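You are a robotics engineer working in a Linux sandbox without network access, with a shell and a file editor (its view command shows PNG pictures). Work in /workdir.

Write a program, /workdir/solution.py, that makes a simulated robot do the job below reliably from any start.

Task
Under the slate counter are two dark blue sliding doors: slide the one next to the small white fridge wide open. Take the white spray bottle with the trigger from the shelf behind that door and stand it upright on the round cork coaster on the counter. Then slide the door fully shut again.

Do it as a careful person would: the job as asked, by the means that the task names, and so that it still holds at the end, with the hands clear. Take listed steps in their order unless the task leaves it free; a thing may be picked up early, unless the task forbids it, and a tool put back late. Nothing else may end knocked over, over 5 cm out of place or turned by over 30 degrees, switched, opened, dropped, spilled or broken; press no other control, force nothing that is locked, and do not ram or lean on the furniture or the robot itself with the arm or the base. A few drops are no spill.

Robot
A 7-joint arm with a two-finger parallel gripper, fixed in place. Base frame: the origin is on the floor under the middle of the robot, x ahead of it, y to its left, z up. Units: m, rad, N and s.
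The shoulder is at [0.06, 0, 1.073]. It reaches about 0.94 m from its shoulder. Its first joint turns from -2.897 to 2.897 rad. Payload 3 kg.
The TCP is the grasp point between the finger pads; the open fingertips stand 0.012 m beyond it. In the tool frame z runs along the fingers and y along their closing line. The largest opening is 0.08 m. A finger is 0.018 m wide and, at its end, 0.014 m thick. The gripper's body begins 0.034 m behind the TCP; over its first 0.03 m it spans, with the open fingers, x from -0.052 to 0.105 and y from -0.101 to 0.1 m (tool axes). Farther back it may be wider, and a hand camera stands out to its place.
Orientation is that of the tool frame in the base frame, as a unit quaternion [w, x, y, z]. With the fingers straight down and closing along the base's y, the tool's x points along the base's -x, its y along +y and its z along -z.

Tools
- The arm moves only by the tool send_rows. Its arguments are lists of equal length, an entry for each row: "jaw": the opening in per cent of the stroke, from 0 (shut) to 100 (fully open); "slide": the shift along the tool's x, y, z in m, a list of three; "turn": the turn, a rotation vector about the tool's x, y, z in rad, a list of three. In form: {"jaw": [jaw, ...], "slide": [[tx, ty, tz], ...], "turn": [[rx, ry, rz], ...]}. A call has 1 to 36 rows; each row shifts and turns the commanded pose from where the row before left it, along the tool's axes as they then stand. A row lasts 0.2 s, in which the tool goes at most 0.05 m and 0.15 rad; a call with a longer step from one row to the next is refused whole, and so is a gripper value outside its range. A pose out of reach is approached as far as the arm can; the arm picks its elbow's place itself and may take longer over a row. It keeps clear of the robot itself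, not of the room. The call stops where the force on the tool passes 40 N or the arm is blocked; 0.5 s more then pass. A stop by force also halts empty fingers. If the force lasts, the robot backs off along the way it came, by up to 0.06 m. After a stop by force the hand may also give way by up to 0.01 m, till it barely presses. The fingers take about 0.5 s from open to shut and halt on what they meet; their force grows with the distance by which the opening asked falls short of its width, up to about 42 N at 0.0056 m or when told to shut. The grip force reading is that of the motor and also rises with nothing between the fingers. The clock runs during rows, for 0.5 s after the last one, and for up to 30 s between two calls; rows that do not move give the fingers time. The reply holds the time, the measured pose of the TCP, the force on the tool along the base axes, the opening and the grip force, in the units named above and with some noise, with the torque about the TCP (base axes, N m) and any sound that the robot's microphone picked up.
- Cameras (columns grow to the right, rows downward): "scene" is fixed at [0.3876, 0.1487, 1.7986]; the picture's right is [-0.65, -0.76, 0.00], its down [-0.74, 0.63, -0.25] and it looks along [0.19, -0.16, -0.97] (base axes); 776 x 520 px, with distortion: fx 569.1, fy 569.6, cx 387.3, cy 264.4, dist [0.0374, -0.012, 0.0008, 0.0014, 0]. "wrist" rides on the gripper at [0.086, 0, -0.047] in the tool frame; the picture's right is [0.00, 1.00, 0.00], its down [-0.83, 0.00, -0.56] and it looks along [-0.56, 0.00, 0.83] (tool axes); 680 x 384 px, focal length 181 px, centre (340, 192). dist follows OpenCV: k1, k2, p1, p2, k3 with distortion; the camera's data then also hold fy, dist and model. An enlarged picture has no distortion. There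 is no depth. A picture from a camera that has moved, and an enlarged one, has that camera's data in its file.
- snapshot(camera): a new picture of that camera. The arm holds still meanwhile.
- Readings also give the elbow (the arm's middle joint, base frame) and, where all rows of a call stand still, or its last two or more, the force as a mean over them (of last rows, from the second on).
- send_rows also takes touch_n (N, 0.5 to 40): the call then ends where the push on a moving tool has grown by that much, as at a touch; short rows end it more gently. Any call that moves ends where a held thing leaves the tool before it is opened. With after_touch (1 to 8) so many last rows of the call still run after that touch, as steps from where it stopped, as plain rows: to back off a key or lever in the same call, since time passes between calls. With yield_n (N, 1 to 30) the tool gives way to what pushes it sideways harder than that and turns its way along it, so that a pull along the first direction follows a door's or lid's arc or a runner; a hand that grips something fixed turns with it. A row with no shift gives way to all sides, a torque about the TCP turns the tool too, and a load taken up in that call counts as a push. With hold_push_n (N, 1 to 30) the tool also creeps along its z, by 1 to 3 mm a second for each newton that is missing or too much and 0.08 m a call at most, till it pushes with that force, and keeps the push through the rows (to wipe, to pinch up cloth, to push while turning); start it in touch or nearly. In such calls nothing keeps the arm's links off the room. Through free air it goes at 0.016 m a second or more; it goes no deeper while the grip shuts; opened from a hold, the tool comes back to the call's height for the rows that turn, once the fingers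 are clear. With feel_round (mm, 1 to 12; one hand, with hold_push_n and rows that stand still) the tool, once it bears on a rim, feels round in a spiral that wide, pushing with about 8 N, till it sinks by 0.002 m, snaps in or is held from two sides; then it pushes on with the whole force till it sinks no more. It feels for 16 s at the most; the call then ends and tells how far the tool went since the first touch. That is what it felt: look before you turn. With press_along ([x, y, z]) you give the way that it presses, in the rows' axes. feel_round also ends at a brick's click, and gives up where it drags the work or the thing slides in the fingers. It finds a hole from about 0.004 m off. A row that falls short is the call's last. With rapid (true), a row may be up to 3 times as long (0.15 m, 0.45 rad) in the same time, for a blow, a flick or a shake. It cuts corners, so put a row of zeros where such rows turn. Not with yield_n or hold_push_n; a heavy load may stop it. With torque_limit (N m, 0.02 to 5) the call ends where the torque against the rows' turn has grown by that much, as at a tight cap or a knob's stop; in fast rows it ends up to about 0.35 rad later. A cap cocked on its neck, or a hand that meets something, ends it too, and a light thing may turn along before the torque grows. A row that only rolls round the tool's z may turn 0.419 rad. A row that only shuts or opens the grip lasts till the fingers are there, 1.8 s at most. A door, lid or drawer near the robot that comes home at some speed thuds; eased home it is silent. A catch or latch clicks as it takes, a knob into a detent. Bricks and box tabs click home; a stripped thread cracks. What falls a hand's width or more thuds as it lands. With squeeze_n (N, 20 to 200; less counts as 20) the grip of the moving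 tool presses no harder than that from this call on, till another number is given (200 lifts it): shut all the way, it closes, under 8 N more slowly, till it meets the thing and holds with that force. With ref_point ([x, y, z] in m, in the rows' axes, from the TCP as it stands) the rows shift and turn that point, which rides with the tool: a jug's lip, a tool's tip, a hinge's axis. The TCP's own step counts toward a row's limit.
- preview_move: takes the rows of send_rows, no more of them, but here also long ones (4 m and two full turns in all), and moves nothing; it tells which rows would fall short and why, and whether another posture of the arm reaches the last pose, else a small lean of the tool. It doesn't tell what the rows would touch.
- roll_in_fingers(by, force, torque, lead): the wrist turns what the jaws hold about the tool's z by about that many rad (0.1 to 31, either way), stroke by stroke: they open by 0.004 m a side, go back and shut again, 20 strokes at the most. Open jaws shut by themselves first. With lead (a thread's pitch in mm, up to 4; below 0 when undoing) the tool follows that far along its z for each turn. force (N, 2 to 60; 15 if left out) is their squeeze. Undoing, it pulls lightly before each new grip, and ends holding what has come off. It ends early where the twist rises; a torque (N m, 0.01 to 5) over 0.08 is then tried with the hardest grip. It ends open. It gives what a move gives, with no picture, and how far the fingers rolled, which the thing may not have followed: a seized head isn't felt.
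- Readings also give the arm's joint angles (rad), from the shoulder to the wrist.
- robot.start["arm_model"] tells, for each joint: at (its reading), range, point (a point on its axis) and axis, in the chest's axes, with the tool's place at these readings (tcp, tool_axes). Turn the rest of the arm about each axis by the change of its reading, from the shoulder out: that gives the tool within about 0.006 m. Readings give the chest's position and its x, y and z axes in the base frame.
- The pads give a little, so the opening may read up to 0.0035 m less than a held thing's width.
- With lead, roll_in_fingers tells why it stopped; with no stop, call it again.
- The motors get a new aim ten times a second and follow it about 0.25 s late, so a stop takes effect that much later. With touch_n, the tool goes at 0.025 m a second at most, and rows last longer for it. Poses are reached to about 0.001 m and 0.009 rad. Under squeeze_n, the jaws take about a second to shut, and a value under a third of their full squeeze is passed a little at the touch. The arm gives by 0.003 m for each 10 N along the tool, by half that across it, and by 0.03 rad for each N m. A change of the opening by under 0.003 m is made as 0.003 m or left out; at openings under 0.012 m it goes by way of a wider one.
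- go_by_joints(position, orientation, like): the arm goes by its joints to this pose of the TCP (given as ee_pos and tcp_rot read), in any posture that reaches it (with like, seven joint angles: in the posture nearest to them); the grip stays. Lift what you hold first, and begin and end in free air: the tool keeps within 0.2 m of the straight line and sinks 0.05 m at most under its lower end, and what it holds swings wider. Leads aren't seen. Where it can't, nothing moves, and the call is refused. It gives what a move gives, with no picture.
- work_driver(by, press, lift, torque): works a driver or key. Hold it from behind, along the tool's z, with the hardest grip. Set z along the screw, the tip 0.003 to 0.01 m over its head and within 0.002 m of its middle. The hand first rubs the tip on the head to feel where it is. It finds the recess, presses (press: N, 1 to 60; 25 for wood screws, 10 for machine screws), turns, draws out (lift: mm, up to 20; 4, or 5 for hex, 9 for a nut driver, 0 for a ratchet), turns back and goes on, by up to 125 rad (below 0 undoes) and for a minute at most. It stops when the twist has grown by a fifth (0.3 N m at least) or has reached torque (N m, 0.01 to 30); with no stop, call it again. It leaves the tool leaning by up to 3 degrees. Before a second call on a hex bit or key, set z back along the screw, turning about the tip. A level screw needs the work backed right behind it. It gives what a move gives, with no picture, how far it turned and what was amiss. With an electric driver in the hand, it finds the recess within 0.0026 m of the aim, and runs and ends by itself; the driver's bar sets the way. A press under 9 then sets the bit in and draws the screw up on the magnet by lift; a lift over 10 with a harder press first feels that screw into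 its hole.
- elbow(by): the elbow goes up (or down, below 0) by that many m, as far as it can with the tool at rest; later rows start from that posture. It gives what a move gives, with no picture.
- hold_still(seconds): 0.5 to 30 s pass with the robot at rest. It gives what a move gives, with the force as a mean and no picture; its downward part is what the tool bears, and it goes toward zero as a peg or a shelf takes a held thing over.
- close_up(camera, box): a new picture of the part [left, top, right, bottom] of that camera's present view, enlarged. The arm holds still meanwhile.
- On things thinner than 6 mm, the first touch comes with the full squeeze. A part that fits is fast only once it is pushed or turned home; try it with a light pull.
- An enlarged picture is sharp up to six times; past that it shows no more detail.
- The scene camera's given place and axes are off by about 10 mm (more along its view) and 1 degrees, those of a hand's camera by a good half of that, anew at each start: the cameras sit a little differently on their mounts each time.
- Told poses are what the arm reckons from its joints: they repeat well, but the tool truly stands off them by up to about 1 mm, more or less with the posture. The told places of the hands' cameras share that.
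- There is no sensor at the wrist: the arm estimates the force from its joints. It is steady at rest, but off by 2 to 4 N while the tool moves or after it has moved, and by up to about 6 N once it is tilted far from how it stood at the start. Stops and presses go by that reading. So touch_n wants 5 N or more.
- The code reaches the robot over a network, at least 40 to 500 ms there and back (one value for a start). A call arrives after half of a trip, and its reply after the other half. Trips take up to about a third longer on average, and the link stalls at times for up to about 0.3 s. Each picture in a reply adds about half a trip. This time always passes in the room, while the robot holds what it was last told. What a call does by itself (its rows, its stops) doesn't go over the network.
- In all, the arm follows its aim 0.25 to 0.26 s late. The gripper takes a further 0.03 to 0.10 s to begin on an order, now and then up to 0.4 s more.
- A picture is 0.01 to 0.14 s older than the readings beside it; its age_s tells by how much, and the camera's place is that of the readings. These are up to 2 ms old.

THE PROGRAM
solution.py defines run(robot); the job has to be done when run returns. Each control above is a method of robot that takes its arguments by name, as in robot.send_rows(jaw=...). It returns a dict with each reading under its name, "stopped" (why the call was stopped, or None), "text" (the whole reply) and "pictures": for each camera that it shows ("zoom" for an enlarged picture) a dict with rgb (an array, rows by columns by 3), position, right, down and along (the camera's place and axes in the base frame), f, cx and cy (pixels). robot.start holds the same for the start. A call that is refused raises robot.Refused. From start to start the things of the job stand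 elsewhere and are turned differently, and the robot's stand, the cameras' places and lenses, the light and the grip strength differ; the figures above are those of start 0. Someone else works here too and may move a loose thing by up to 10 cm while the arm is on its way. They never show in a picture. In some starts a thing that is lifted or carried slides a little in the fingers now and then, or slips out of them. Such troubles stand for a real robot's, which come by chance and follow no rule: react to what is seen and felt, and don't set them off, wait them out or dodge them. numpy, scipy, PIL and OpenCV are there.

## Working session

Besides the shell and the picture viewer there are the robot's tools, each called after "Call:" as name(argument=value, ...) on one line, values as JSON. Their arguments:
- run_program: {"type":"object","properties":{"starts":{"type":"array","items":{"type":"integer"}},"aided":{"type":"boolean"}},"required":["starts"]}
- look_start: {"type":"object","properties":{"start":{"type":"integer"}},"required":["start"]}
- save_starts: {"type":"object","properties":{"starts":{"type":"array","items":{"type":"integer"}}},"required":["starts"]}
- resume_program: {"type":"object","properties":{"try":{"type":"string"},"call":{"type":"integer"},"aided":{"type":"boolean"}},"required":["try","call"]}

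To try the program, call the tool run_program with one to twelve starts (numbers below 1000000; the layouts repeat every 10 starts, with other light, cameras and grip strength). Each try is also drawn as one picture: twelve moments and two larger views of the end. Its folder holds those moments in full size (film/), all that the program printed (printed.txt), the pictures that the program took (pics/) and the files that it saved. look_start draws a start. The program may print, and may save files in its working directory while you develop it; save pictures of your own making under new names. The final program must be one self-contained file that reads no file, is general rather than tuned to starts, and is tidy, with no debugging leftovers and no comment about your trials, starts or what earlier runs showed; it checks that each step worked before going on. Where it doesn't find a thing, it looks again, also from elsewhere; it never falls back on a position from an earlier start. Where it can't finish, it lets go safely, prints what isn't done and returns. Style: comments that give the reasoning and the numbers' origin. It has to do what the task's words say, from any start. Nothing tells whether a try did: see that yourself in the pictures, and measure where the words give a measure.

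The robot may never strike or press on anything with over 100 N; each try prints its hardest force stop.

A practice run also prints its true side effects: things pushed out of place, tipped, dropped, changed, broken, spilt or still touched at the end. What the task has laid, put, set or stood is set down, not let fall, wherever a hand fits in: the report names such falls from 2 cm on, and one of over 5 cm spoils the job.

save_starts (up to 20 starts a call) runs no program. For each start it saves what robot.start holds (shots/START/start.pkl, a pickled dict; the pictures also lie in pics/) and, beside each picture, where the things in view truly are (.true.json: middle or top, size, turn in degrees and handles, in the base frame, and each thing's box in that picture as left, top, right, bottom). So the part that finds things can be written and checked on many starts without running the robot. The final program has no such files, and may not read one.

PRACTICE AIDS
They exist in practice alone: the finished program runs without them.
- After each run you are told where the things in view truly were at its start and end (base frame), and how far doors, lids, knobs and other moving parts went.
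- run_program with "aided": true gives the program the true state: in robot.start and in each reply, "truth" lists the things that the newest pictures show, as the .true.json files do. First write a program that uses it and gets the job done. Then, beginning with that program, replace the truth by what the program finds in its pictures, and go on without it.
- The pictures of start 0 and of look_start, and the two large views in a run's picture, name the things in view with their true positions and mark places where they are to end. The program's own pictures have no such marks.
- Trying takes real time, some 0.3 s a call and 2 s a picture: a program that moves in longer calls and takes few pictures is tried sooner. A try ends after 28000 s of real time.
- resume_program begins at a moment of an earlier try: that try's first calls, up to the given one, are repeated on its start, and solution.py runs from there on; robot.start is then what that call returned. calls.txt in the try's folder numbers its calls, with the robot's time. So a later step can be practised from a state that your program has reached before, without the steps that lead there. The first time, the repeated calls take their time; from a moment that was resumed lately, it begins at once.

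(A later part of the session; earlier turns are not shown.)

```bash
cd /workdir; cat dev/p4_job.py
```

```text
TRAVEL = 0.54
ON_HANDLE = -0.008
BOTTLE_BALLS = [(0, y, z, 0.035) for y in (-0.025, 0.025) for z in (0.035, 0.09)] + [
    (0, 0, 0.14, 0.035), (0, 0.035, 0.245, 0.028), (0, -0.02, 0.255, 0.025)]


def ahead(yaw):
    return rz(deg(yaw)) @ IN


def level(direction):
    flat = direction * vec(1, 1, 0)
    return flat / np.linalg.norm(flat)


class Job:
    def __init__(self, robot):
        self.body = Body(robot)
        self.arm, self.eye = self.body.arm, Eye(self.body)
        self.door, self.door_moved = 0.0, False
        self.held = self.held_at = self.taken_from = self.last_seen = None

    def plans(self, poses, *notes, extra=0.0, with_hand=True):
        return [(cost + extra, chain, *notes) for cost, chain in self.arm.tracks(poses, with_hand)]

    def roomy(self, plans, slack, with_hand=True):
        return [plan for plan in sorted(plans, key=lambda plan: plan[0])[:300]
                if self.arm.slack(plan[1]).min() > slack and self.arm.clearance(plan[1], with_hand).min() > 0.012]

    def go_near(self, poses):
        """Go to one of these poses, if any can be reached; the earlier ones are preferred."""
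        plans = [plan for i, pose in enumerate(poses) for plan in self.plans([pose], extra=0.15 * i)]
        if plans:
            self.travel(plans)
        return bool(plans)

    def travel(self, plans):
        return self.body.travel(plans, self.held and self.held.axes[:, 2] @ self.held_at[1])

    # ---- the door

    def face_door(self, v):
        return self.go_near([(vec(u, v - shift, z), hand()) for u in (-0.14, -0.11) for z in (0.66, 0.7) for shift in (0, 0.08)])

    def find_door(self):
        body, eye = self.body, self.eye
        pictures = [Picture(data) for data in body.robot.start["pictures"].values()]
        for turn, v in ((0.5, 0.2), (-1.0, 0.12), (0.5, 0.28), (0.3, 0.2)):
            if eye.find_kitchen(pictures) > 0.15 and self.face_door(v):
                eye.door_views = []
                qs = eye.calibrate(), eye.study_front()
                say("   front", list(qs))
                if qs[0] > 0.3 and qs[1] > 3:
                    return
            else:
                body.shift(np.zeros(3), axes=rz(turn) @ body.axes)
            pictures += [eye.look(), eye.look("scene")]
        raise Trouble("the door was not found")

    def see_handle(self):
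        """Find the handle near its last place; if it does not show, step back and aside and look again."""
        for step in (None, vec(-0.02, 0.02, 0), vec(0, -0.04, 0)):
            if step is not None:
                self.body.shift(step, 0.005, touch_n=8)
            if not self.door_moved:
                self.eye.study_front()
            v, quality = self.eye.find_handle(self.eye.look() if self.door_moved else self.eye.door_views[-1], self.door)
            say("   handle", quality, v * 1e3)
            if quality > 0.6:
                self.door = v
                return
        raise Trouble("the handle is not to be seen")

    def plan_stroke(self, goal):
        for share in (1, 0.55, 0.3):
            end, plans = self.door + share * (goal - self.door), []
            for z in (0.615, 0.56):
                for pitch in (-5, 0, 5, 10):
                    path = line(vec(-0.06, self.door, z), vec(ON_HANDLE, self.door, z), vec(ON_HANDLE, end, z), vec(-0.045, end, z))
                    plans += self.plans([(p, hand(0, pitch)) for p in path], end, z, pitch, with_hand=False)
            plans = self.roomy(plans, 0.02, with_hand=False)
            if plans:
                return plans
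        return []

    def stroke(self, goal):
        """Take the handle, slide the door towards `goal` and let go. Tells whether it met its stop."""
        body = self.body
        body.grip(0.024)
        _, chain, end, z, pitch = self.travel(self.plan_stroke(goal))
        for _ in range(2):
            self.see_handle()
            body.creep_to(vec(-0.04, self.door, z), hand(0, pitch))
        try:
            body.creep_to(vec(ON_HANDLE, self.door, z))
            body.grip(0)
            if not 0.008 < body.gap < 0.016:
                raise Trouble("the handle is not between the fingers")
            self.door_moved, start = True, body.place
            way, last = 1 if goal else -1, abs(end - goal) < 1e-6
            stop = end - way * 0.015 * last
            while way * (stop - body.place[1]) > 0.008:
                body.steer(chain)
                piece = way * min(0.07, abs(stop - body.place[1]))
                blocked = body.shift(vec(0.0002 * body.force[0] * (abs(body.force[0]) > 6), piece, 0))
                self.door = body.place[1]
                if blocked or body.gap < 0.008:
                    raise Trouble("the door does not follow the hand")
            du, dv, _ = body.place - start
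            if dv > 0.25:
                self.arm.yaw -= du / dv
            for _ in range(4 * last):
                before = body.place[1]
                touched = body.shift(way * 0.03 * LEFT, 0.0015, touch_n=10)
                self.door = body.place[1]
                if touched and abs(self.door - before) < 0.002:
                    return True
            return False
        finally:
            body.take_posture(body.posture, body.pose)
            body.grip(0.022)
            body.shift((-0.048 - body.place[0]) * IN, 0.01)

    def slide_door(self, goal):
        self.arm.keep_out[0], reason = DOORWAY, "it did not reach its stop"
        for _ in range(6):
            try:
                if self.stroke(goal):
                    self.see_handle()
                    if abs(self.door - goal) < 0.004 + 0.02 * goal:
                        return
            except Trouble as trouble:
                reason = trouble
                print("Trying again:", trouble)
        raise Trouble(reason)

    # ---- the bottle

    def note_standing(self, foot):
        self.last_seen = foot
        self.arm.keep_out[1:] = [[foot - vec(0.065, 0.065, 0), foot + vec(0.065, 0.065, 0.28)]]

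    def survey(self, height, stations):
        """Look from one station after another till two views running agree on the bottle."""
        views = []
        for poses in stations:
            if self.go_near(poses):
                views = [*views[-1:], self.eye.look()]
                if len(views) == 2:
                    bottle, qualities = self.eye.find_bottle(views, height)
                    say("   survey", qualities, bottle and bottle.numbers)
                    if min(qualities) > 0.25:
                        self.note_standing(bottle.foot)
                        return bottle, views
        raise Trouble("the bottle is not seen standing")

    def survey_shelf(self):
        self.arm.keep_out[0] = SHELF_SPACE
        return self.survey(SHELF, [[(vec(u, v, z), hand(yaw + more)) for u in (-0.03, -0.06) for z in (0.63, 0.66) for more in (0, 10, -10)]
                                   for v, yaw in ((0.30, -20), (0.14, 0), (0.26, -10), (0.36, -10), (0.2, 0))])

    def survey_counter(self, spot):
        return self.survey(COASTER_TOP, [[(vec(*spot[:2], COASTER_TOP + NECK) - back * ahead(yaw + more), hand(yaw + more, 10))
                                          for back in (0.17, 0.2) for more in (0, 10, -10)] for yaw in (0, -35, 10, -20, 30)])

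    def approach(self, bottle, views, chain):
        """Follow the chain towards the bottle and see at every other posture that it still stands there."""
        for done in range(0, len(chain) + 1, 2):
            self.body.follow(chain[max(done - 1, 1):done + 1], 0.01)
            seen, qualities = self.eye.fit_bottle([*views, self.eye.look()], bottle, [0.004, 0.003, 0.002, 0, 0, 0.1])
            say("   approach", qualities, seen.numbers)
            if qualities[-1] < 0.3 or np.linalg.norm(seen.neck - bottle.neck) > 0.012:
                raise Trouble("the bottle is no longer where it was")
        return seen

    def back_off(self, chain):
        """Go back along the chain to its start."""
        here = np.linalg.norm(self.arm.frames(chain)[-1][0] - self.body.place, axis=1).argmin()
        self.body.follow(chain[:max(here, 1)][::-1], 0.01)

    def plan_neck(self, bottle):
        plans = []
        for yaw in range(-45, 46, 5):
            askew = abs(np.degrees(wrap(2 * (bottle.turn - deg(yaw))) / 2))
            if askew > 42:
                continue
            grasp = bottle.neck - 0.003 * ahead(yaw)
            back = ahead(yaw) * max(grasp[0] - 0.02, 0.1) / ahead(yaw)[0]
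            way_in = line(grasp - back, grasp - 0.045 * ahead(yaw))
            way_out = line(grasp + 0.012 * UP, grasp + 0.03 * UP - 0.04 * ahead(yaw), grasp + 0.03 * UP - back)
            for pitch in (-5, 0, 5, 10):
                poses = [(p, hand(yaw, pitch)) for p in [*way_in, grasp - 0.02 * ahead(yaw), grasp, *way_out]]
                plans += self.plans(poses, len(way_in), yaw, pitch, extra=(askew / 40) ** 2 + (pitch / 15) ** 2)
        return self.roomy(plans, 0.03)

    def draw_nearer(self, bottle, views):
        body, plans = self.body, []
        shoulder, v = self.arm.to_room(self.arm.shoulder), max(bottle.foot[1], 0.145)
        u = shoulder[0] + np.sqrt(max(0.91 ** 2 - (shoulder[1] - v) ** 2 - (shoulder[2] - bottle.neck[2]) ** 2, 0))
        nozzle, spot = bottle.point(NOZZLE), vec(max(min(u, bottle.foot[0] - 0.02), 0.135), v, SHELF) + bottle.axes @ NOZZLE
        aside = 0.045 * bottle.axes[:, 1]
        for yaw in range(-30, 31, 5):
            for pitch in (-4, -7, -10, -13):
                for short in (0.003, 0.006, 0.009):
                    axes, flat = hand(yaw, pitch, -90), hand(yaw, -3, -90)
                    grasp = nozzle - short * axes[:, 2]
                    way_in = line(grasp - axes[:, 2] * (grasp[0] - 0.03) / axes[0, 2], grasp - 0.06 * axes[:, 2])
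                    poses = [(p, axes) for p in [*way_in, grasp - 0.03 * axes[:, 2], grasp,
                                                 *line(grasp + 0.005 * UP, spot + 0.005 * UP, step=0.02)]]
                    poses += [(spot + 0.005 * UP, hand(yaw, (pitch - 3) / 2, -90)), (spot + 0.005 * UP, flat)]
                    way_out = [(p, flat) for p in line(spot + aside, spot + aside - 0.1 * flat[:, 2])]
                    plans += self.plans(poses + way_out, len(way_in), len(poses), axes, short, extra=300 * short + (pitch / 10) ** 2)
        body.grip(0.032)
        _, chain, near, down, axes, short = self.travel(plans)
        try:
            grasp = self.approach(bottle, views, chain[:near]).point(NOZZLE) - short * axes[:, 2]
            body.follow(chain[near:near + 1], 0.01)
            body.creep_to(grasp - 0.025 * axes[:, 2], axes)
            body.creep_to(grasp, within=0.012 - short)
            body.grip(0)
            if not 0.01 < body.gap < 0.022:
                raise Trouble("the nozzle is not between the fingers")
        except Trouble:
            body.grip(0.032)
            self.back_off(chain[:near + 1])
            raise
        try:
            body.follow(chain[near + 2:down], 0.01)
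            body.shift(-0.015 * UP, 0.002, touch_n=5)
        finally:
            body.grip(0.032)
            body.shift((spot[2] - body.place[2]) * UP, 0.003)
            body.shift(aside, 0.003)
            body.follow(chain[down + 1:], 0.01)

    def holding(self):
        if not 0.015 < self.body.gap < 0.036:
            self.held, self.arm.load = None, []
        return self.held is not None

    def see_held(self, settle=0.0):
        """Find how the bottle sits in the hand."""
        if settle:
            self.body.call("hold_still", seconds=settle)
        picture = self.eye.look()
        if not self.holding():
            raise Trouble("the bottle has left the fingers")
        guess = self.held.moved(self.held_at, self.body.pose)
        for slide in (0.004, 0.015):
            bottle, (quality,) = self.eye.fit_bottle([picture], guess, [0.002, 0.002, slide, 0.06, 0.06, 0.06])
            say("   held", quality, bottle.numbers, bottle.neck - self.body.place)
            if quality > 0.55:
                break
        self.held, self.held_at = bottle if quality > 0.3 else guess, self.body.pose
        self.last_seen = self.held.foot
        self.arm.load = [(4, *(self.held.point(vec(*ball[:3])) - self.body.place) @ self.body.axes, ball[3]) for ball in BOTTLE_BALLS]
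        return picture

    def grasp(self, bottle, views, plans):
        body = self.body
        body.grip(0.046)
        _, chain, near, yaw, pitch = self.travel(plans)
        try:
            bottle = self.approach(bottle, views, chain[:near])
            grasp = bottle.neck - 0.003 * ahead(yaw)
            body.creep_to(grasp - 0.035 * ahead(yaw), hand(yaw, pitch))
            body.creep_to(grasp)
            body.grip(0)
            if not 0.026 < body.gap < 0.034:
                raise Trouble("the neck is not between the fingers")
            self.held, self.held_at, self.taken_from = bottle, body.pose, bottle.foot
            del self.arm.keep_out[1:]
            body.shift(0.012 * UP, 0.004)
            self.see_held()
            body.follow(chain[near + 3:], 0.01)
            self.see_held()
        except Trouble:
            if not self.holding():
                body.grip(0.046)
                self.back_off(chain[:near + 1])
            raise

    def take(self, bottle, views):
        """Take the bottle by its neck, or else draw it nearer. Tells whether it is in the hand."""
        plans = self.plan_neck(bottle)
        if plans:
            self.grasp(bottle, views, plans)
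        elif bottle.foot[2] < COASTER_TOP - 0.1:
            self.draw_nearer(bottle, views)
        return self.holding()

    def upright_pose(self, spot, turn):
        return self.held.carry(self.held_at, Bottle([*spot + NECK * UP, 0, 0, turn]))

    def find_coaster(self):
        rough, quality = self.eye.find_coaster(self.eye.look("scene"), np.zeros(6))
        say("   coaster scene", quality, rough)
        guesses = [rough] * 3 if quality > 0.5 else [vec(0.15, v, COASTER_TOP) for v in (0.3, 0.15, 0.4)]
        best, best_quality = None, 0.5
        for i, (back, side) in enumerate(((0.16, 0.29), (0.11, 0.3), (0.2, 0.36))):
            guess = guesses[i] if best is None else best
            self.go_near([self.upright_pose(guess + 0.07 * UP + rz(deg(yaw)) @ vec(-back, side, 0), self.turn_for(yaw))
                          for yaw in (0, -15, -30, -45)])
            coaster, quality = self.eye.find_coaster(self.see_held(2), self.eye.mount)
            say("   coaster wrist", quality, coaster)
            if quality > best_quality:
                best, best_quality = coaster, quality
            if quality > 0.8:
                break
        if best is None:
            raise Trouble("the coaster was not found")
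        return best

    def turn_for(self, yaw):
        """The held bottle's turn when the hand has this yaw."""
        fingers = self.held_at[1][:, 2]
        return self.held.turn + deg(yaw) - np.arctan2(fingers[1], fingers[0])

    def bring_over(self, spot, height):
        plans, load = [], self.arm.load
        self.arm.load = []
        for yaw in range(-45, 31, 15):
            place, axes = self.upright_pose(spot, self.turn_for(yaw))
            back = max(place[0] - 0.02, 0.12) / ahead(yaw)[0] * ahead(yaw)
            way_in = line(place + height * UP - back, place + height * UP) if spot[2] < COASTER_TOP - 0.1 else [place + height * UP]
            way_out = line(place, place - back)
            plans += self.plans([(p, axes) for p in [*way_in, place + height / 2 * UP, *way_out]], len(way_in), len(way_out),
                                extra=((yaw + 10) / 45) ** 2)
        self.arm.load = load
        _, chain, over, out = self.travel(plans)
        self.body.follow(chain[1:over], 0.01)
        return chain[-out:]

    def set_down(self, spot, way_out):
        body = self.body
        body.creep_to(*self.upright_pose(spot + 0.02 * UP, self.held.turn))
        self.see_held()
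        body.creep_to(*self.upright_pose(spot + 0.012 * UP, self.held.turn))
        for _ in range(3):
            touched = body.shift((spot[2] - 0.012 - self.held.moved(self.held_at, body.pose).foot[2]) * UP, 0.002, touch_n=6)
            self.see_held()
            if touched and self.held.foot[2] < spot[2] + 0.008:
                break
        else:
            raise Trouble("the bottle did not come to stand")
        self.held, self.arm.load = None, []
        self.note_standing(spot)
        body.grip(0.037)
        body.shift((spot[2] + NECK - 0.002 - body.place[2]) * UP, 0.003, touch_n=8)
        body.grip(0.065)
        body.shift(-0.06 * level(body.axes[:, 2]), 0.01)
        body.follow(way_out[3:], 0.01)

    def place(self):
        for _ in range(3):
            coaster = self.find_coaster()
            way_out = self.bring_over(coaster, 0.06)
            other, quality = self.eye.find_coaster(self.see_held(2), self.eye.mount, self.held)
            say("   coaster hover", quality, other)
            if quality < 0.3 or np.linalg.norm(other - coaster) < 0.015:
                return self.set_down(coaster, way_out)
        raise Trouble("the coaster does not stay in its place")

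    def move_bottle(self):
        bottle, views = self.survey_shelf()
        for _ in range(8):
            try:
                if self.holding() or self.take(bottle, views):
                    self.place()
            except Trouble as trouble:
                print("Trying again:", trouble)
                if self.holding():
                    continue
                if self.body.jaw == 0:
                    self.body.grip(0.046)
                    self.body.shift(-0.08 * level(self.body.axes[:, 2]), 0.005, touch_n=8)
            if self.last_seen[2] < COASTER_TOP - 0.1:
                bottle, views = self.survey_shelf()
                continue
            bottle, views = self.survey_counter(self.last_seen)
            coaster, quality = max((self.eye.find_coaster(view, self.eye.mount, bottle) for view in views), key=lambda found: found[1])
            say("   coaster under", quality, coaster, bottle.foot)
            if quality > 0.04 and np.linalg.norm((bottle.foot - coaster)[:2]) < 0.02:
                return
            print("Trying again: the bottle does not stand on the coaster's middle")
        raise Trouble("the bottle is not seen on the coaster")

    def let_go(self):
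        if self.holding():
            try:
                self.set_down(self.taken_from, self.bring_over(self.taken_from, 0.03))
            except Trouble as trouble:
                print("The bottle could not be put back:", trouble)


def run(robot):
    job = Job(robot)
    steps = [("find the door", job.find_door), ("slide the door open", lambda: job.slide_door(TRAVEL)),
             ("stand the bottle on the coaster", job.move_bottle), ("slide the door shut", lambda: job.slide_door(0.0)),
             ("take the hand well clear", lambda: job.face_door(0.1))]
    for i, (_, step) in enumerate(steps):
        try:
            step()
        except Trouble as trouble:
            print(f"Not done: {', '.join(name for name, _ in steps[i:])} ({trouble}).")
            job.let_go()
            return
    print("Done: the bottle stands on the coaster and the door is shut.")
```

```bash
cd /workdir; cat dev/p1_arm.py; cat dev/p3_body.py
```

```text
def box(u0, u1, v0, v1, z0, z1):
    return [[u0, v0, z0], [u1, v1, z1]]


ROOM = np.array([
    box(-0.025, 1, -2, 2, 0.87, 0.91),      # counter slab
    box(-0.02, 0.04, -2, 2, 0.825, 0.9),    # rail under it
    box(-0.025, 1, -2, -0.032, 0, 0.9),     # fridge and frame post
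    box(-0.08, 0, -0.68, -0.55, 0.3, 0.9),  # fridge handle
    box(-0.02, 1, 0.51, 2, 0, 0.9),         # both doors, when open
    box(0.09, 1, -2, 2, 0, 0.40),           # under the shelf
    box(0.30, 1, -2, 2, 0.9, 1.25),         # things along the wall
    box(0.23, 1, 0.47, 2, 0.9, 1.2),        # dish soap
    box(0.15, 1, -2, 0.08, 0.9, 1.25),      # big basket
    box(0.55, 1, -2, 2, 0, 3),              # wall
    box(-3, 1, -2, -1.0, 0, 3),             # stove
    box(-1.1, -0.58, 0.66, 1.15, 0, 0.95),  # chair
])
DOORWAY = box(-0.02, 1, -2, 2, 0, 0.9)
SHELF_SPACE = box(0.08, 1, -2, 2, 0, 0.9)
STAND = np.array([box(-0.21, 0.17, -0.15, 0.22, 0.69, 0.745), box(-0.08, 0.08, -0.05, 0.11, 0, 0.7),
                  box(-0.2, -0.14, 0.14, 0.2, 0.7, 2.5), box(-0.04, 0.14, -0.08, 0.08, 0.7, 1.14)])


def box_distance(points, boxes):
    d = np.maximum(boxes[:, 0] - points[..., None, :], points[..., None, :] - boxes[:, 1])
    return (np.linalg.norm(np.maximum(d, 0), axis=-1) + np.minimum(d.max(-1), 0)).min(-1)


class Arm:
    UPPER, FORE, TOOL = vec(0.0825, 0, 0.316), vec(-0.0825, 0, 0.384), vec(-0.088, 0, 0.207)
    STRETCHED = np.arctan2(UPPER[0], UPPER[2]) - np.arctan2(FORE[0], FORE[2])
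    # Rows: index into frames(), centre in that frame, radius.
    LINKS = [(0, -0.07, 0, -0.11, 0.065), (0, 0, -0.055, 0, 0.068), (0, 0, 0, 0, 0.068), (0, 0, 0.055, 0, 0.068),
             (1, -0.07, 0, 0.09, 0.062), (2, 0, 0, -0.22, 0.06), (2, 0, 0.04, -0.17, 0.048),
             (2, 0, 0.07, -0.115, 0.04), (2, 0, 0.082, -0.06, 0.046), (2, 0, 0.075, 0, 0.057),
             (2, 0, 0.035, 0, 0.057), (2, 0, -0.008, 0, 0.055), (3, -0.088, 0, -0.04, 0.048),
             (3, -0.088, 0, 0.01, 0.05), (3, -0.088, 0, 0.06, 0.05), (4, 0.04, -0.045, -0.125, 0.036)]
    HAND = [(4, 0, y, -0.067, 0.038) for y in (-0.072, -0.025, 0.025, 0.072)] + [
        (4, 0.088, 0, -0.066, 0.024), (4, 0, 0.045, -0.01, 0.024), (4, 0, -0.045, -0.01, 0.024)]

    def __init__(self, start):
        self.low, self.high = np.array(start["arm_model"]["range"]).T
        self.shoulder = np.array(start["chest position"]) + start["arm_model"]["point"][0]
        self.origin, self.yaw = np.zeros(3), 0.0
        self.keep_out, self.load = [DOORWAY], []
        self.dice = np.random.default_rng(0)

    def to_base(self, points):
        return points @ rz(-self.yaw) + self.origin

    def to_room(self, points):
        return (points - self.origin) @ rz(self.yaw)

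    def frames(self, q):
        """(place, axes) of upper arm, elbow, forearm, wrist and tool, for any stack of postures."""
        upper = rz(q[..., 0] - self.yaw) @ ry(q[..., 1]) @ rz(q[..., 2])
        bent = upper @ ry(q[..., 3])
        fore = bent @ rz(q[..., 4])
        last = fore @ ry(q[..., 5])
        elbow = self.to_room(self.shoulder) + upper @ self.UPPER
        wrist = elbow + bent @ self.FORE
        return (elbow, upper), (elbow, bent), (wrist, fore), (wrist, last), (wrist + last @ self.TOOL, last @ rz(q[..., 6]))

    def postures(self, place, axes):
        """All postures for a tool pose: the last joint is swept, the other six follow in closed form."""
        q7 = np.arange(self.low[6], self.high[6], 0.02)
        last = axes @ rz(-q7)
        reach = place - last @ self.TOOL - self.to_room(self.shoulder)
        a, b = np.linalg.norm(self.UPPER), np.linalg.norm(self.FORE)
        with np.errstate(invalid="ignore"):  # out of reach gives NaN, which the last line drops
            q4 = self.STRETCHED + np.arccos(((reach ** 2).sum(1) - a * a - b * b) / (2 * a * b))
            d4 = ry(-q4) @ self.UPPER + self.FORE
            d6 = np.einsum("nji,nj->ni", last, reach)
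            spread = np.arccos(d4[:, 2] / np.hypot(d6[:, 0], d6[:, 2]))
        found = []
        for side in (1, -1):
            q6 = wrap(side * spread - np.arctan2(d6[:, 0], d6[:, 2]))
            d5 = np.einsum("nij,nj->ni", ry(q6), d6)
            q5 = wrap(np.arctan2(0, d4[:, 0]) - np.arctan2(d5[:, 1], d5[:, 0]))
            r = rz(self.yaw) @ last @ ry(-q6) @ rz(-q5) @ ry(-q4)
            for s in (1, -1):
                found.append(np.stack([np.arctan2(s * r[:, 1, 2], s * r[:, 0, 2]), s * np.arccos(r[:, 2, 2].clip(-1, 1)),
                                       np.arctan2(s * r[:, 2, 1], -s * r[:, 2, 0]), q4, q5, q6, q7], 1))
        q = np.vstack(found)
        return q[self.slack(q) > 0.012]

    def slack(self, q):
        """Angle left to the nearest joint limit or to the stretched elbow."""
        return np.minimum(np.minimum(q - self.low, self.high - q).min(-1), q[..., 3] - self.STRETCHED)

    def clearance(self, q, with_hand=True, also=()):
        """Least distance of arm, hand and load from the room, the stand and the arm itself."""
        frames, balls = self.frames(q), self.LINKS + self.HAND + self.load
        centres = np.stack([frames[k][0] + frames[k][1] @ vec(x, y, z) for k, x, y, z, _ in balls], -2)
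        radii, n = np.array(balls)[:, 4], len(self.LINKS)
        room = (box_distance(centres, np.array([*ROOM, *also])) - radii)[..., :None if with_hand else n]
        stand = box_distance(self.to_base(centres[..., 1:, :]), STAND) - radii[1:]
        own = np.linalg.norm(centres[..., :8, None, :] - centres[..., None, n:, :], axis=-1) - radii[:8, None] - radii[n:]
        return np.minimum(np.minimum(room.min(-1), stand.min(-1)), own.min((-1, -2)))

    def tracks(self, poses, with_hand=True):
        """The cheapest chain of postures along the poses, for each posture at the first one: [(cost, chain)]."""
        costs = chains = None
        for place, axes in poses[::-1]:
            q = self.postures(place, axes)
            clear = self.clearance(q, with_hand)
            q, clear = q[clear > 0.004], clear[clear > 0.004]
            strain = (0.03 / clear) ** 2 + 0.15 / self.slack(q)
            if chains is None:
                costs, chains = strain, q[:, None]
            else:
                jumps = np.linalg.norm(q[:, None] - chains[:, 0], axis=-1)
                ahead = np.where(jumps < 0.4, costs + 50 * jumps ** 2, np.inf)
                costs = strain + ahead.min(1)
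                chains = np.concatenate([q[:, None], chains[ahead.argmin(1)]], 1)[costs < np.inf]
                costs = costs[costs < np.inf]
            if not len(costs):
                return []
        return list(zip(costs / len(poses), chains))

    def righted(self, q, up):
        """The nearby posture in which the tool's direction `up` is vertical (Newton steps)."""
        for _ in range(2):
            axes = self.frames(q + np.vstack([np.zeros(7), 1e-4 * np.eye(7)]))[-1][1]
            lean = (axes @ up)[:, :2]
            q = q - np.linalg.pinv((lean[1:] - lean[0]).T / 1e-4, 0.05) @ lean[0]
        return q

    def advance(self, a, b, safe, up, most=60):
        """Postures from a towards b in steps of 0.15 rad, as far as they are safe; b is the last if it was reached."""
        steps, q = [], a
        while len(steps) < most and q is not b:
            left = np.linalg.norm(b - q)
            q = b if left < 0.2 else q + (b - q) * 0.15 / left
            if up is not None and q is not b:
                q = self.righted(q, up)
            if np.linalg.norm(b - q) > left - 0.03 and q is not b:
                break
            steps.append(q)
        good = safe(np.array(steps)) if steps else []
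        return steps[:int(np.argmin(np.append(good, False)))]

    def route(self, start, goals, margin, up=None):
        """Postures from start to one of the goals (RRT-connect, then short cuts), or None."""
        ends = np.vstack([start, goals])
        tight = np.minimum(self.clearance(ends, also=self.keep_out), margin) - 0.004

        def safe(q):
            # Near an end that has less room than the margin, the demand grows from what that end has.
            need = (tight + 0.04 * np.linalg.norm(q[:, None] - ends, axis=-1)).min(1).clip(None, margin)
            return (self.clearance(q, also=self.keep_out) > need) & (self.slack(q) > 0.01)

        trees = [([start], [None]), (list(goals), [None] * len(goals))]

        def grow(tree, aim, most):
            nodes, parents = tree
            at = int(np.linalg.norm(np.array(nodes) - aim, axis=1).argmin())
            for q in self.advance(nodes[at], aim, safe, up, most):
                nodes.append(q)
                parents.append(at)
                at = len(nodes) - 1
            return at

        def branch(tree, at):
            return [] if at is None else [tree[0][at]] + branch(tree, tree[1][at])

        for turn in range(1200):
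            one, other = trees[turn % 2], trees[1 - turn % 2]
            tip = grow(one, self.dice.uniform(self.low, self.high), 6) if turn else 0
            meet = grow(other, one[0][tip], 60)
            if other[0][meet] is one[0][tip]:
                path = branch(one, tip)[::-1] + branch(other, meet)[1:]
                break
        else:
            return None
        path = path[::-1] if turn % 2 else path
        for _ in range(80 if turn else 0):
            i, j = sorted(self.dice.choice(len(path), 2, replace=False))
            cut = self.advance(path[i], path[j], safe, up)
            if cut and cut[-1] is path[j] and len(cut) <= j - i:
                path[i + 1:j + 1] = cut
        return path


class Body:
    """The robot's calls, in kitchen axes and with their outcome checked."""

    def __init__(self, robot):
        self.robot, self.state, self.arm = robot, robot.start, Arm(robot.start)
        self.jaw = 100.0

    def call(self, name, **arguments):
        try:
            reply = getattr(self.robot, name)(**arguments)
        except self.robot.Refused as refusal:
            raise Trouble(f"{name} was refused: {refusal}") from None
        if "ee_pos" in reply:
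            self.state = reply
        return reply

    @property
    def posture(self):
        return np.array(self.state["joint angles"])

    @property
    def place(self):
        return self.arm.to_room(np.array(self.state["ee_pos"]))

    @property
    def axes(self):
        return rz(-self.arm.yaw) @ Rotation.from_quat(np.roll(self.state["tcp_rot"], -1)).as_matrix()

    @property
    def pose(self):
        return self.place, self.axes

    @property
    def force(self):
        return np.array(self.state["contact_force"]) @ rz(self.arm.yaw)

    @property
    def gap(self):
        return self.state["finger_gap"]

    def grip(self, gap):
        self.jaw = 100 * gap / 0.08
        self.call("send_rows", jaw=[self.jaw] * 4, slide=[[0, 0, 0]] * 4, turn=[[0, 0, 0]] * 4)

    def shift(self, by, step=0.015, axes=None, **options):
        """A straight move of the tool; tells whether something stopped it."""
        start = self.axes
        turn = np.zeros(3) if axes is None else Rotation.from_matrix(start.T @ axes).as_rotvec()
        n = int(np.clip(np.ceil(max(np.linalg.norm(by) / step, np.linalg.norm(turn) / 0.05)), 1, 36))
        slides = [(by / n @ start @ turned(turn * i / n)).tolist() for i in range(n)]
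        reply = self.call("send_rows", jaw=[self.jaw] * n, slide=slides, turn=[(turn / n).tolist()] * n, **options)
        return bool(reply["stopped"])

    def creep_to(self, place, axes=None, within=0.003):
        """A slow straight move close to things, on which nothing is to be touched."""
        if self.shift(place - self.place, 0.005, axes, touch_n=8) or np.linalg.norm(self.place - place) > within:
            raise Trouble("the hand did not get to its place")

    def take_posture(self, q, pose=None):
        place, axes = pose or self.arm.frames(q)[-1]
        turn = np.roll(Rotation.from_matrix(rz(self.arm.yaw) @ axes).as_quat(), 1)
        reply = self.call("go_by_joints", position=self.arm.to_base(place).tolist(), orientation=turn.tolist(), like=q.tolist())
        if reply["stopped"] or np.linalg.norm(self.place - place) > 0.006 or np.abs(self.posture - q).max() > 0.35:
            raise Trouble(f"the arm did not get to its posture ({reply['stopped']})")

    def steer(self, chain):
        """Without moving the tool, bring the elbow to where the chain has it."""
        pose = self.pose
        wanted = chain[np.linalg.norm(self.arm.frames(chain)[-1][0] - pose[0], axis=1).argmin()]
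        options = self.arm.postures(*pose)
        for _ in range(3):
            near = options[np.abs(options - self.posture).max(1) < 0.15]
            if not len(near):
                break
            q = near[np.linalg.norm(near - wanted, axis=1).argmin()]
            if np.abs(q - self.posture).max() < 0.06:
                break
            self.take_posture(q, pose)

    def follow(self, path, stray=0.03, longest=0.7):
        """Go through the postures, in one call wherever they lie on a line to within `stray` rad."""
        path, i = np.array([self.posture, *path]), 0
        while i < len(path) - 1:
            j = i + 1
            while j + 1 < len(path):
                chord, between = path[j + 1] - path[i], path[i:j + 1] - path[i]
                off = between - np.outer((between @ chord / (chord @ chord + 1e-9)).clip(0, 1), chord)
                if np.abs(chord).max() > longest or np.abs(off).max() > stray:
                    break
                j += 1
            self.take_posture(path[j])
            i = j

    def travel(self, plans, up=None):
        """Go to the start of one of the cheapest plans (cost, chain, ...) and return that plan."""
        if not plans:
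            raise Trouble("the place is out of the arm's reach")
        plans = [(plan[0] + 0.15 * np.linalg.norm(plan[1][0] - self.posture), *plan[1:]) for plan in plans]
        plans.sort(key=lambda plan: plan[0])
        for spread, margin, longest in ((0.3, 0.05, 0.7), (0.3, 0.05, 0.35), (1.5, 0.03, 0.35), (20, 0.015, 0.15)):
            good = [plan for plan in plans if plan[0] <= plans[0][0] + spread]
            path = self.arm.route(self.posture, [plan[1][0] for plan in good], margin, up)
            if path is None:
                continue
            try:
                self.follow(path[1:], longest=longest)
            except Trouble:
                if self.state.get("stopped"):
                    raise
                continue
            return min(good, key=lambda plan: np.abs(plan[1][0] - path[-1]).max())
        raise Trouble("no free way was found")
```

```bash
cd /workdir; cat dev/p2_eye.py; cat dev/log.py dev/wrap.py dev/fault.py
```

```text
def best_fit(score, guess, spread, rounds=20, draws=200):
    """Maximise by the cross-entropy method: draw values, keep the best tenth, draw again around those."""
    dice, mean, cover = np.random.default_rng(0), np.array(guess, float), np.diag(np.square(spread))
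    for _ in range(rounds):
        drawn = dice.multivariate_normal(mean, cover, draws)
        steps = drawn[np.argsort(-score(drawn))[:draws // 10]] - mean
        mean, cover = mean + steps.mean(0), 0.3 * cover + 0.7 * steps.T @ steps / len(steps)
    return mean, score(mean[None])[0]


def ramp(values, low, high):
    return ((values - low) / (high - low)).clip(0, 1)


class Picture:
    PIVOT = vec(0, 0.037, 0.092)

    def __init__(self, data):
        self.place, self.axes = np.array(data["position"]), np.array([data["right"], data["down"], data["along"]]).T
        self.focal, self.centre = vec(data["f"], data.get("fy", data["f"])), vec(data["cx"], data["cy"]) - 0.5
        self.radial = data.get("dist", [0, 0])[:2]
        red, green, blue = cv2.split(cv2.GaussianBlur(np.float32(data["rgb"]), (0, 0), 0.7) + 12)
        self.light = np.log((red + green + blue) / 3)
        self.blue = cv2.GaussianBlur(np.log(blue / red), (0, 0), 0.8)
        self.green = cv2.GaussianBlur(np.log(green / red), (0, 0), 0.8)
        self.teal = 2 * ramp((np.minimum(green, blue) - red) / green, 0.11, 0.27) - 1

    def project(self, points, mount):
        seen = (points - self.place) @ self.axes - mount[..., :3]
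        seen = seen - np.cross(mount[..., 3:], seen - self.PIVOT)
        flat = seen[..., :2] / seen[..., 2:].clip(1e-3)
        r2 = (flat ** 2).sum(-1, keepdims=True).clip(0, 1)
        return self.centre + self.focal * flat * (1 + self.radial[0] * r2 + self.radial[1] * r2 ** 2)

    def rays(self, pixels):
        return np.c_[(pixels - self.centre) / self.focal, np.ones(len(pixels))] @ self.axes.T


def read(image, pixels):
    """The image's values at these pixels; NaN outside it."""
    grid = np.float32(pixels).reshape(len(pixels), -1, 2)
    return cv2.remap(image, grid, None, cv2.INTER_LINEAR, borderValue=np.nan).reshape(pixels.shape[:-1])


def contrast(image, lines, width, strong):
    """For each line of pixels, from -1 to 1: is the image higher on its right than on its left?"""
    run = np.gradient(lines, axis=-2)
    side = width * run[..., ::-1] * vec(-1, 1) / (np.linalg.norm(run, axis=-1, keepdims=True) + 1e-9)
    return np.tanh(np.nan_to_num(read(image, lines + side) - read(image, lines - side)) / strong).mean(-1)


FINGER_EDGES = np.array([
    [(0.0100, 0.0094, -0.0043), (0.0088, 0.0097, 0.0120)], [(-0.0069, 0.0080, -0.0047), (0.0101, 0.0081, -0.0047)],
    [(0.0088, 0.0097, 0.0120), (0.0097, 0.0145, 0.0111)], [(0.0097, 0.0145, 0.0111), (0.0097, 0.0145, -0.0042)]])
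# u, v, lower and upper end, rise of light and of blue towards the right
DOOR_EDGES = np.array([
    (-0.0050, 0.0055, 0.50, 0.62, 0.5, -1), (-0.0072, -0.0055, 0.50, 0.62, -1, 0),
    (0.0162, -0.0100, 0.45, 0.78, 1, -0.5), (0.0121, -0.0286, 0.45, 0.78, -1, 0),
    (-0.0140, -0.0324, 0.45, 0.78, 1, 0), (-0.0143, -0.0615, 0.45, 0.78, 0.5, -1),
    (-0.0098, 0.5855, 0.30, 0.70, -1, 0), (0.0046, 0.5842, 0.30, 0.70, -1, 0), (0.0127, 0.5787, 0.30, 0.70, 1, 1)])


def tube(radius, low, high):
    return np.array([(radius * np.cos(a), radius * np.sin(a), z) for a in deg(np.arange(0, 360, 24)) for z in (low, high)])


def slab(half, *outline):
    return np.array([(x, y, z) for y, z in outline for x in (-half, half)])


FINGER = slab(0.0105, (0, 0.012), (0.0145, 0.012), (0, -0.005), (0.012, -0.04), (0.036, -0.04))
TEAL_PARTS = [tube(0.0161, 0.2086, 0.2247), tube(0.0102, 0.2247, 0.245),
              slab(0.005, (0.0315, 0.252), (0.0395, 0.252), (0.0395, 0.222), (0.0468, 0.222)),
              slab(0.005, (0.0395, 0.2015), (0.0445, 0.2015), (0.0395, 0.222), (0.0468, 0.222)),
              slab(0.0072, (0.0445, 0.2523), (0.0445, 0.2673), (0.0579, 0.2523), (0.0579, 0.2673))]
HEAD = slab(0.0102, (-0.03, 0.269), (0.0444, 0.269), (0.0444, 0.2494), (0.0147, 0.2386), (-0.035, 0.2386))
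BODY = np.vstack([tube(1, 0, 0.1) * vec(0.032, 0.056, 1), tube(0.016, 0.18, 0.22)])
NECK = 0.189
SHELF, COASTER_TOP = 0.44, 0.916
NOZZLE = vec(0, 0.057, 0.26)


class Bottle:
    """Where the bottle is: the middle of its neck, its lean (a level rotation vector) and its turn."""

    def __init__(self, numbers):
        self.numbers = np.array(numbers, float)
        self.neck, self.turn, self.lean = self.numbers[:3], self.numbers[5], np.hypot(*self.numbers[3:5])
        self.axes = turned([*self.numbers[3:5], 0]) @ rz(self.turn)
        self.foot = self.neck - NECK * self.axes[:, 2]

    def point(self, points):
        return self.foot + points @ self.axes.T

    def carry(self, pose, goal):
        """The pose in which a hand that holds it in `pose` has it at `goal`."""
        swing = goal.axes @ self.axes.T
        return goal.neck + swing @ (pose[0] - self.neck), swing @ pose[1]

    def moved(self, before, after):
        """Where it gets to in a hand that goes from one pose to another."""
        swing = after[1] @ before[1].T
        axes = swing @ self.axes
        return Bottle([*after[0] + swing @ (self.neck - before[0]), -axes[1, 2], axes[0, 2], np.arctan2(-axes[0, 1], axes[1, 1])])


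class Eye:
    def __init__(self, body):
        self.body, self.arm = body, body.arm
        self.mount, self.door_views = np.zeros(6), []

    def look(self, camera="wrist"):
        body = self.body
        picture = Picture(body.call("snapshot", camera=camera)["pictures"][camera])
        for side in (1, -1):
            finger = body.place + (FINGER + body.gap / 2 * LEFT) * vec(1, side, 1) @ body.axes.T
            picture.teal[self.covered(picture, finger) & (picture.teal < 0)] = 0
        return picture

    def covered(self, picture, points):
        """The pixels within the outline of these points."""
        outline = picture.project(self.arm.to_base(points), self.mount).clip(-2000, 2000)
        return cv2.fillConvexPoly(np.zeros(picture.light.shape, np.uint8), cv2.convexHull(np.int32(outline)), 1) > 0

    def find_kitchen(self, pictures):
        samples = []
        for picture in pictures:
            rows, columns = np.mgrid[4:picture.light.shape[0]:8, 4:picture.light.shape[1]:8].reshape(2, -1)
            light, blue, green = (cv2.blur(image, (4, 4))[rows, columns] - np.median(image)
                                  for image in (picture.light, picture.blue, picture.green))
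            tint = blue - green / 2
            door = ramp(tint, 0.08, 0.2) * (light < 0.6)
            white = ramp(light, 0.5, 0.8) * ramp(np.abs(tint), 0.2, 0.1) * (np.abs(green) < 0.1)
            rays = picture.rays(np.c_[columns, rows])
            samples.append(np.c_[np.tile(picture.place, (len(rays), 1)), rays, door, white])
        x, y, z, dx, dy, dz, door, white = np.vstack(samples).T

        def score(fronts):
            cos, sin = np.cos(fronts[:, :1]), np.sin(fronts[:, :1])
            far = (fronts[:, 1:2] - x * cos - y * sin) / (dx * cos + dy * sin + 1e-9)
            v = (y + far * dy) * cos - (x + far * dx) * sin - fronts[:, 2:]
            hit = (far > 0) & (np.abs(z + far * dz - 0.45) < 0.39)
            return ((hit & (np.abs(v - 0.57) < 0.59)) @ (door - 0.35 * (1 - white))
                    + (hit & (np.abs(v + 0.35) < 0.29)) @ (white - 0.5) / 2) / (door.sum() + 10)

        grid = np.mgrid[-1.6:1.7:0.1, 0.35:0.95:0.05, -0.8:0.5:0.2].reshape(3, -1).T
        (yaw, u, v), quality = best_fit(score, grid[score(grid).argmax()], [0.06, 0.04, 0.12], rounds=12)
        self.arm.yaw, self.arm.origin = yaw, rz(yaw) @ vec(u, v, 0)
        return quality

    def calibrate(self):
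        body = self.body
        picture = Picture(body.call("close_up", camera="wrist", box=[200, 210, 480, 368])["pictures"]["zoom"])
        right = np.linspace(FINGER_EDGES[:, 0], FINGER_EDGES[:, 1], 10, axis=1)[:, 1:-1] + body.gap / 2 * LEFT
        fingers = self.arm.to_base(body.place + np.vstack([right, right[:, ::-1] * vec(1, -1, 1)]) @ body.axes.T)

        def score(width):
            return lambda mounts: contrast(picture.light, picture.project(fingers, mounts[:, None, None]), width, 0.8).mean(1)

        mount, _ = best_fit(score(5), np.zeros(6), [0.006, 0.006, 0.009, 0, 0, 0.005], rounds=8, draws=3000)
        self.mount, quality = best_fit(score(1.2), mount, [0.001, 0.001, 0.002, 0, 0, 0.005])
        return quality

    def match_door(self, picture, edges, poses, width):
        lines = np.linspace(edges[:, [0, 1, 2]], edges[:, [0, 1, 3]], 16, axis=1)
        points = np.einsum("nij,ekj->neki", rz(poses[:, 0]), lines) + (poses[:, 1:4] * vec(1, 1, 0))[:, None, None]
        pixels = picture.project(points, (self.mount + poses * vec(0, 0, 0, 1, 1, 1))[:, None, None])
        return (contrast(picture.light, pixels, width, 0.4) @ edges[:, 4]
                + contrast(picture.blue, pixels, width + 0.7, 0.15) @ edges[:, 5])

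    def study_front(self):
        """Look, and fit the kitchen's pose and the camera's tilt to all views of the shut door."""
        self.door_views.append(self.look())

        def score(width):
            return lambda poses: (np.mean([self.match_door(view, DOOR_EDGES, poses, width) for view in self.door_views], 0)
                                  - 150 * (poses[:, 3:] ** 2).sum(1))

        pose = vec(self.arm.yaw, *self.arm.origin[:2], 0, 0, 0)
        if len(self.door_views) == 1:
            pose, _ = best_fit(score(4), pose, [0.02, 0.04, 0.04, 0, 0, 0], rounds=8, draws=3000)
        pose, quality = best_fit(score(1), pose, [0.008, 0.004, 0.004, 0.005, 0.005, 0.002], rounds=25, draws=400)
        self.arm.yaw, self.arm.origin = pose[0], vec(*pose[1:3], 0)
        self.mount[3:] += pose[3:] * (len(self.door_views) > 1)
        return quality

    def find_handle(self, picture, near):
        shifts = near + np.arange(-0.05, 0.05, 0.0005)
        poses = np.array([[self.arm.yaw, *self.arm.to_base(v * LEFT)[:2], 0, 0, 0] for v in shifts])
        match = self.match_door(picture, DOOR_EDGES[:3], poses, 1)
        return shifts[match.argmax()], match.max()

    def match_bottle(self, picture, candidates):
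        """For each candidate: the teal evidence inside the outline that it would have, and that outline's area."""
        corners = np.vstack([*TEAL_PARTS, HEAD]) - NECK * UP
        axes = turned(candidates[:, 3:] * vec(1, 1, 0)) @ rz(candidates[:, 5])
        points = self.arm.to_base(candidates[:, None, :3] + corners @ axes.transpose(0, 2, 1))
        pixels = picture.project(points, self.mount).clip(-100, 800)
        near_side = np.einsum("ni,ni->n", self.arm.to_room(picture.place) - candidates[:, :3], axes[:, :, 0]) > 0
        evidence = np.pad(picture.teal, ((100, 810 - picture.teal.shape[0]), (100, 810 - picture.teal.shape[1])))
        ends, results = np.cumsum([len(part) for part in TEAL_PARTS]), []
        for outline, side in zip(pixels + 100, near_side):
            (left, top), (right, bottom) = np.int32(outline.min(0)), np.int32(outline.max(0)) + 2
            canvas = np.zeros((bottom - top, right - left), np.float32)
            *parts, head = np.split(np.int32(16 * (outline - (left, top))), ends)
            for part in parts:
                cv2.fillConvexPoly(canvas, cv2.convexHull(part), 1, shift=4)
            for face in (head[int(side)::2], head[:4]):
                cv2.fillConvexPoly(canvas, cv2.convexHull(face.copy()), 0, shift=4)
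            inside = canvas * evidence[top:bottom, left:right]
            results.append((inside.sum(), np.count_nonzero(inside) + 10))
        return np.array(results).T

    def fit_bottle(self, pictures, guess, spread, rounds=20):
        def score(candidates):
            return sum(self.match_bottle(picture, candidates)[0] for picture in pictures)

        numbers, _ = best_fit(score, guess.numbers, spread, rounds, draws=30 * np.count_nonzero(spread))
        return Bottle(numbers), [np.divide(*self.match_bottle(picture, numbers[None]))[0] for picture in pictures]

    def find_bottle(self, pictures, level):
        """The bottle, if it stands on this level."""
        picture, fits = pictures[-1], []
        eye = self.arm.to_room(picture.place + picture.axes @ self.mount[:3])

        def worth(candidates):
            evidence, area = np.sum([self.match_bottle(picture, candidates) for picture in pictures], 0)
            return evidence * np.abs(evidence / area) ** 2

        _, _, sizes, middles = cv2.connectedComponentsWithStats(np.uint8(picture.teal > 0))
        for ray in picture.rays(middles[1:][sizes[1:, 4] > 40]) @ rz(self.arm.yaw):
            spots = [eye + ray * (level + height - eye[2]) / ray[2] for height in (0.214, 0.22, 0.226, 0.232)]
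            spots = [(u, v, level + NECK) for u, v, _ in spots if ray[2] < 0 and 0 < u < 0.45 and -0.05 < v < 0.6]
            for side in (0, 180) * bool(spots):
                seeds = np.array([(*spot, 0, 0, deg(side + turn)) for spot in spots for turn in range(-75, 90, 15)])
                seed = seeds[sum(self.match_bottle(picture, seeds)[0] for picture in pictures).argmax()]
                fits.append(self.fit_bottle(pictures, Bottle(seed), [0.012, 0.006, 0, 0, 0, 0.3], rounds=8)[0].numbers)
        if not fits:
            return None, [0]
        return self.fit_bottle(pictures, Bottle(fits[worth(np.array(fits)).argmax()]), [0.006, 0.003, 0.002 * (len(pictures) > 1), 0, 0, 0.2])

    def find_coaster(self, picture, mount, bottle=None):
        grid = np.mgrid[-0.04:0.39:0.002, -0.02:0.62:0.002, COASTER_TOP:1].transpose(1, 2, 3, 0)[:, :, 0]
        pixels = picture.project(self.arm.to_base(grid), mount)
        hidden = np.float32(np.where(self.covered(picture, bottle.point(BODY)), np.nan, 0)) if bottle else 0
        light, blue, green = (read(image + hidden, pixels) for image in (picture.light, picture.blue, picture.green))
        if np.isnan(light).mean() > 0.9:
            return None, 0
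        blue, green = blue - np.nanmedian(blue), green - np.nanmedian(green)
        cork = (blue < -0.38) & (green > -0.5)
        slate = (light < np.nanpercentile(light, 20) + 0.5) & (np.abs(green) < 0.2) & ~cork
        radius = 0.002 * np.hypot(*np.mgrid[-32:33, -32:33])

        def share(mask, inner, outer):
            ring = np.float32((radius >= inner) & (radius < outer))
            return cv2.filter2D(np.float32(mask), -1, ring / ring.sum())[32:-32, 32:-32]

        match = share(cork, 0, 0.047) - share(slate, 0, 0.047) - 5 * share(cork, 0.053, 0.064)
        best = np.unravel_index(match.argmax(), match.shape)
        return grid[32:-32, 32:-32][best], match[best]


def say(*a):
    with open("trace.txt", "a") as f:
        print(*[np.round(x, 2) if isinstance(x, (list, float, np.floating)) and not (isinstance(x, list) and x and isinstance(x[0], str)) else x for x in a], file=f)


LOG, LAST = [], {}
_call = Body.call


def _logged(self, name, **arguments):
    LAST["arm"] = self.arm
    try:
        r = _call(self, name, **arguments)
    except Trouble as e:
        say("REFUSED", e)
        raise
    extra = ""
    if name == "go_by_joints":
        extra = "off %.2f" % np.abs(self.posture - arguments["like"]).max()
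    if name == "send_rows":
        extra = str({k: v for k, v in arguments.items() if k not in ("jaw", "slide", "turn")})
    if "ee_pos" in r:
        say(len(LOG) + 1, name[:7], r["time"], np.round(self.place, 4), "F", np.round(self.force, 1), "gap", r["finger_gap"], "q", np.round(self.posture, 2),
            "cl %.3f sl %.2f" % (self.arm.clearance(self.posture, False), self.arm.slack(self.posture)), extra, r["stopped"] or "",
            [l for l in r["text"].split("\n") if "sound" in l or "hear" in l] or "")
    else:
        say(len(LOG) + 1, name)
    for t in r.get("truth") or []:
        if t["name"] in ("desengordurante bottle", "cork coaster"):
            now = (t["centre"], t["yaw"], t["tilt"])
            if LAST.get(t["name"]) != now:
                LAST[t["name"]] = now
                c = self.arm.to_room(np.array(t["centre"]))
                say("      ", t["name"][-7:].upper(), c, "yaw", round(t["yaw"] + 90 - np.degrees(self.arm.yaw), 1), "tilt", t["tilt"], t["foot_top_z"], "rel", c - self.place)
    LOG.append((name, r, self.state["ee_pos"], self.state["tcp_rot"], self.state["finger_gap"]))
    return r


Body.call = _logged
np.set_printoptions(precision=4, suppress=True, linewidth=250)


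def save(b):
    import pickle
    pickle.dump((b.arm.origin, b.arm.yaw, b.robot.start, LOG), open("log.pkl", "wb"))


def aided_place(b):
    for t in b.robot.start["truth"]:
        if "sliding door" in t["name"]:
            v = np.array(t["axis"]) / np.linalg.norm(t["axis"])
            b.arm.origin, b.arm.yaw = (np.array(t["handles"][0]) - t["now"] * v) * [1, 1, 0], np.arctan2(-v[0], v[1])


_run = run


def run(robot):
    import pickle
    try:
        _run(robot)
    finally:
        a = LAST["arm"]
        pickle.dump((a.origin, a.yaw, robot.start, LOG), open("log.pkl", "wb"))


# ---- dev only: faults of my own making, chosen by the kitchen's yaw
import os
_init = Job.__init__
FAULTS = {}


def _once(key):
    FAULTS[key] = FAULTS.get(key, 0) + 1
    return FAULTS[key] == 1


def _mode(job):
    t = [t for t in job.body.robot.start["truth"] if "coaster" in t["name"]][0]["centre"]
    return min(MODES, key=lambda m: np.hypot(m[0] - t[0], m[1] - t[1]))[2]


MODES = [(0.733, 0.03, "coaster_off"), (0.623, 0.393, "survey_off"), (0.767, -0.264, "no_coaster"), (0.774, 0.034, "drop"),
         (0.472, 0.641, "coaster_far"), (0.85, -0.11, "survey_off"), (0.557, 0.539, "blind_start"), (0.829, -0.01, "coaster_off")]
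_fc, _ss, _sh, _fk = Job.find_coaster, Job.survey_shelf, Job.see_held, Eye.find_kitchen


def fc(self):
    if _mode(self) == "no_coaster":
        _fc(self)
        raise Trouble("the coaster was not found (fault)")
    c = _fc(self)
    if _mode(self) == "coaster_off" and _once("c"):
        return c + vec(0.0, 0.032, 0)
    if _mode(self) == "coaster_far" and _once("c"):
        return c + vec(-0.03, 0.085, 0)
    return c


def ss(self):
    b, v = _ss(self)
    if _mode(self) == "survey_off" and _once("s"):
        return Bottle(b.numbers + [0, 0.03, 0, 0, 0, 0]), []
    return b, v


def sh(self, *a):
    if _mode(self) == "drop" and _once("d"):
        self.body.grip(0.04)
        self.body.jaw = 0
    return _sh(self, *a)


def fk(self, pictures):
    q = _fk(self, pictures)
    if _mode(self) == "blind_start" and len(pictures) < 6:
        return 0
    return q


Job.find_coaster, Job.survey_shelf, Job.see_held, Eye.find_kitchen = fc, ss, sh, fk
```

```bash
cd /workdir; ls runs | tail -12; ls runs/015_start68 runs/015_start68/pics; cat runs/015_start68/printed.txt; cat runs/015_start68/trace.txt; cat runs/015_start68/calls.txt
```

```text
014_start48
014_start49
014_start52
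014_start53
015_start60
015_start61
015_start62
015_start63
015_start64
015_start66
015_start68
015_start69
runs/015_start68:
calls.txt
film
film.png
pics
printed.txt
solution.py
trace.txt

runs/015_start68/pics:
000_scene.json
000_scene.png
000_wrist.json
000_wrist.png
002_wrist.json
002_wrist.png
004_scene.json
004_scene.png
007_wrist.json
007_wrist.png
008_scene.json
008_scene.png
011_wrist.json
011_wrist.png
012_scene.json
012_scene.png
1 send_ro 4.8 [-0.0337  0.0654  1.2203] F [ 0.4 -0.4  0.9] gap 0.08 q [ 0.55 -0.17 -0.    1.88  0.    1.44  0.05] cl 0.140 sl 1.16 {}  
       COASTER [0.2059 0.216  0.913 ] yaw 143.0 tilt 0 [0.91 0.92] rel [ 0.2396  0.1506 -0.3073]
2 snapshot
3 snapshot
4 send_ro 14.1 [-0.0338  0.0802  1.2202] F [-1.1  0.4  2.7] gap 0.08 q [ 0.47 -0.17  0.07  1.88  0.01  1.44  1.03] cl 0.140 sl 1.04 {}  
5 snapshot
6 snapshot
7 send_ro 24.0 [-0.0331  0.068   1.2203] F [0.2 1.3 0.5] gap 0.08 q [ 0.5  -0.17  0.04  1.88  0.01  1.44  0.54] cl 0.139 sl 1.16 {}  
8 snapshot
9 snapshot
1 4.8 s send_rows
2 5.2 s snapshot
3 5.8 s snapshot
4 14.1 s send_rows
5 14.5 s snapshot
6 15.1 s snapshot
7 24.0 s send_rows
8 24.4 s snapshot
9 25.1 s snapshot
```

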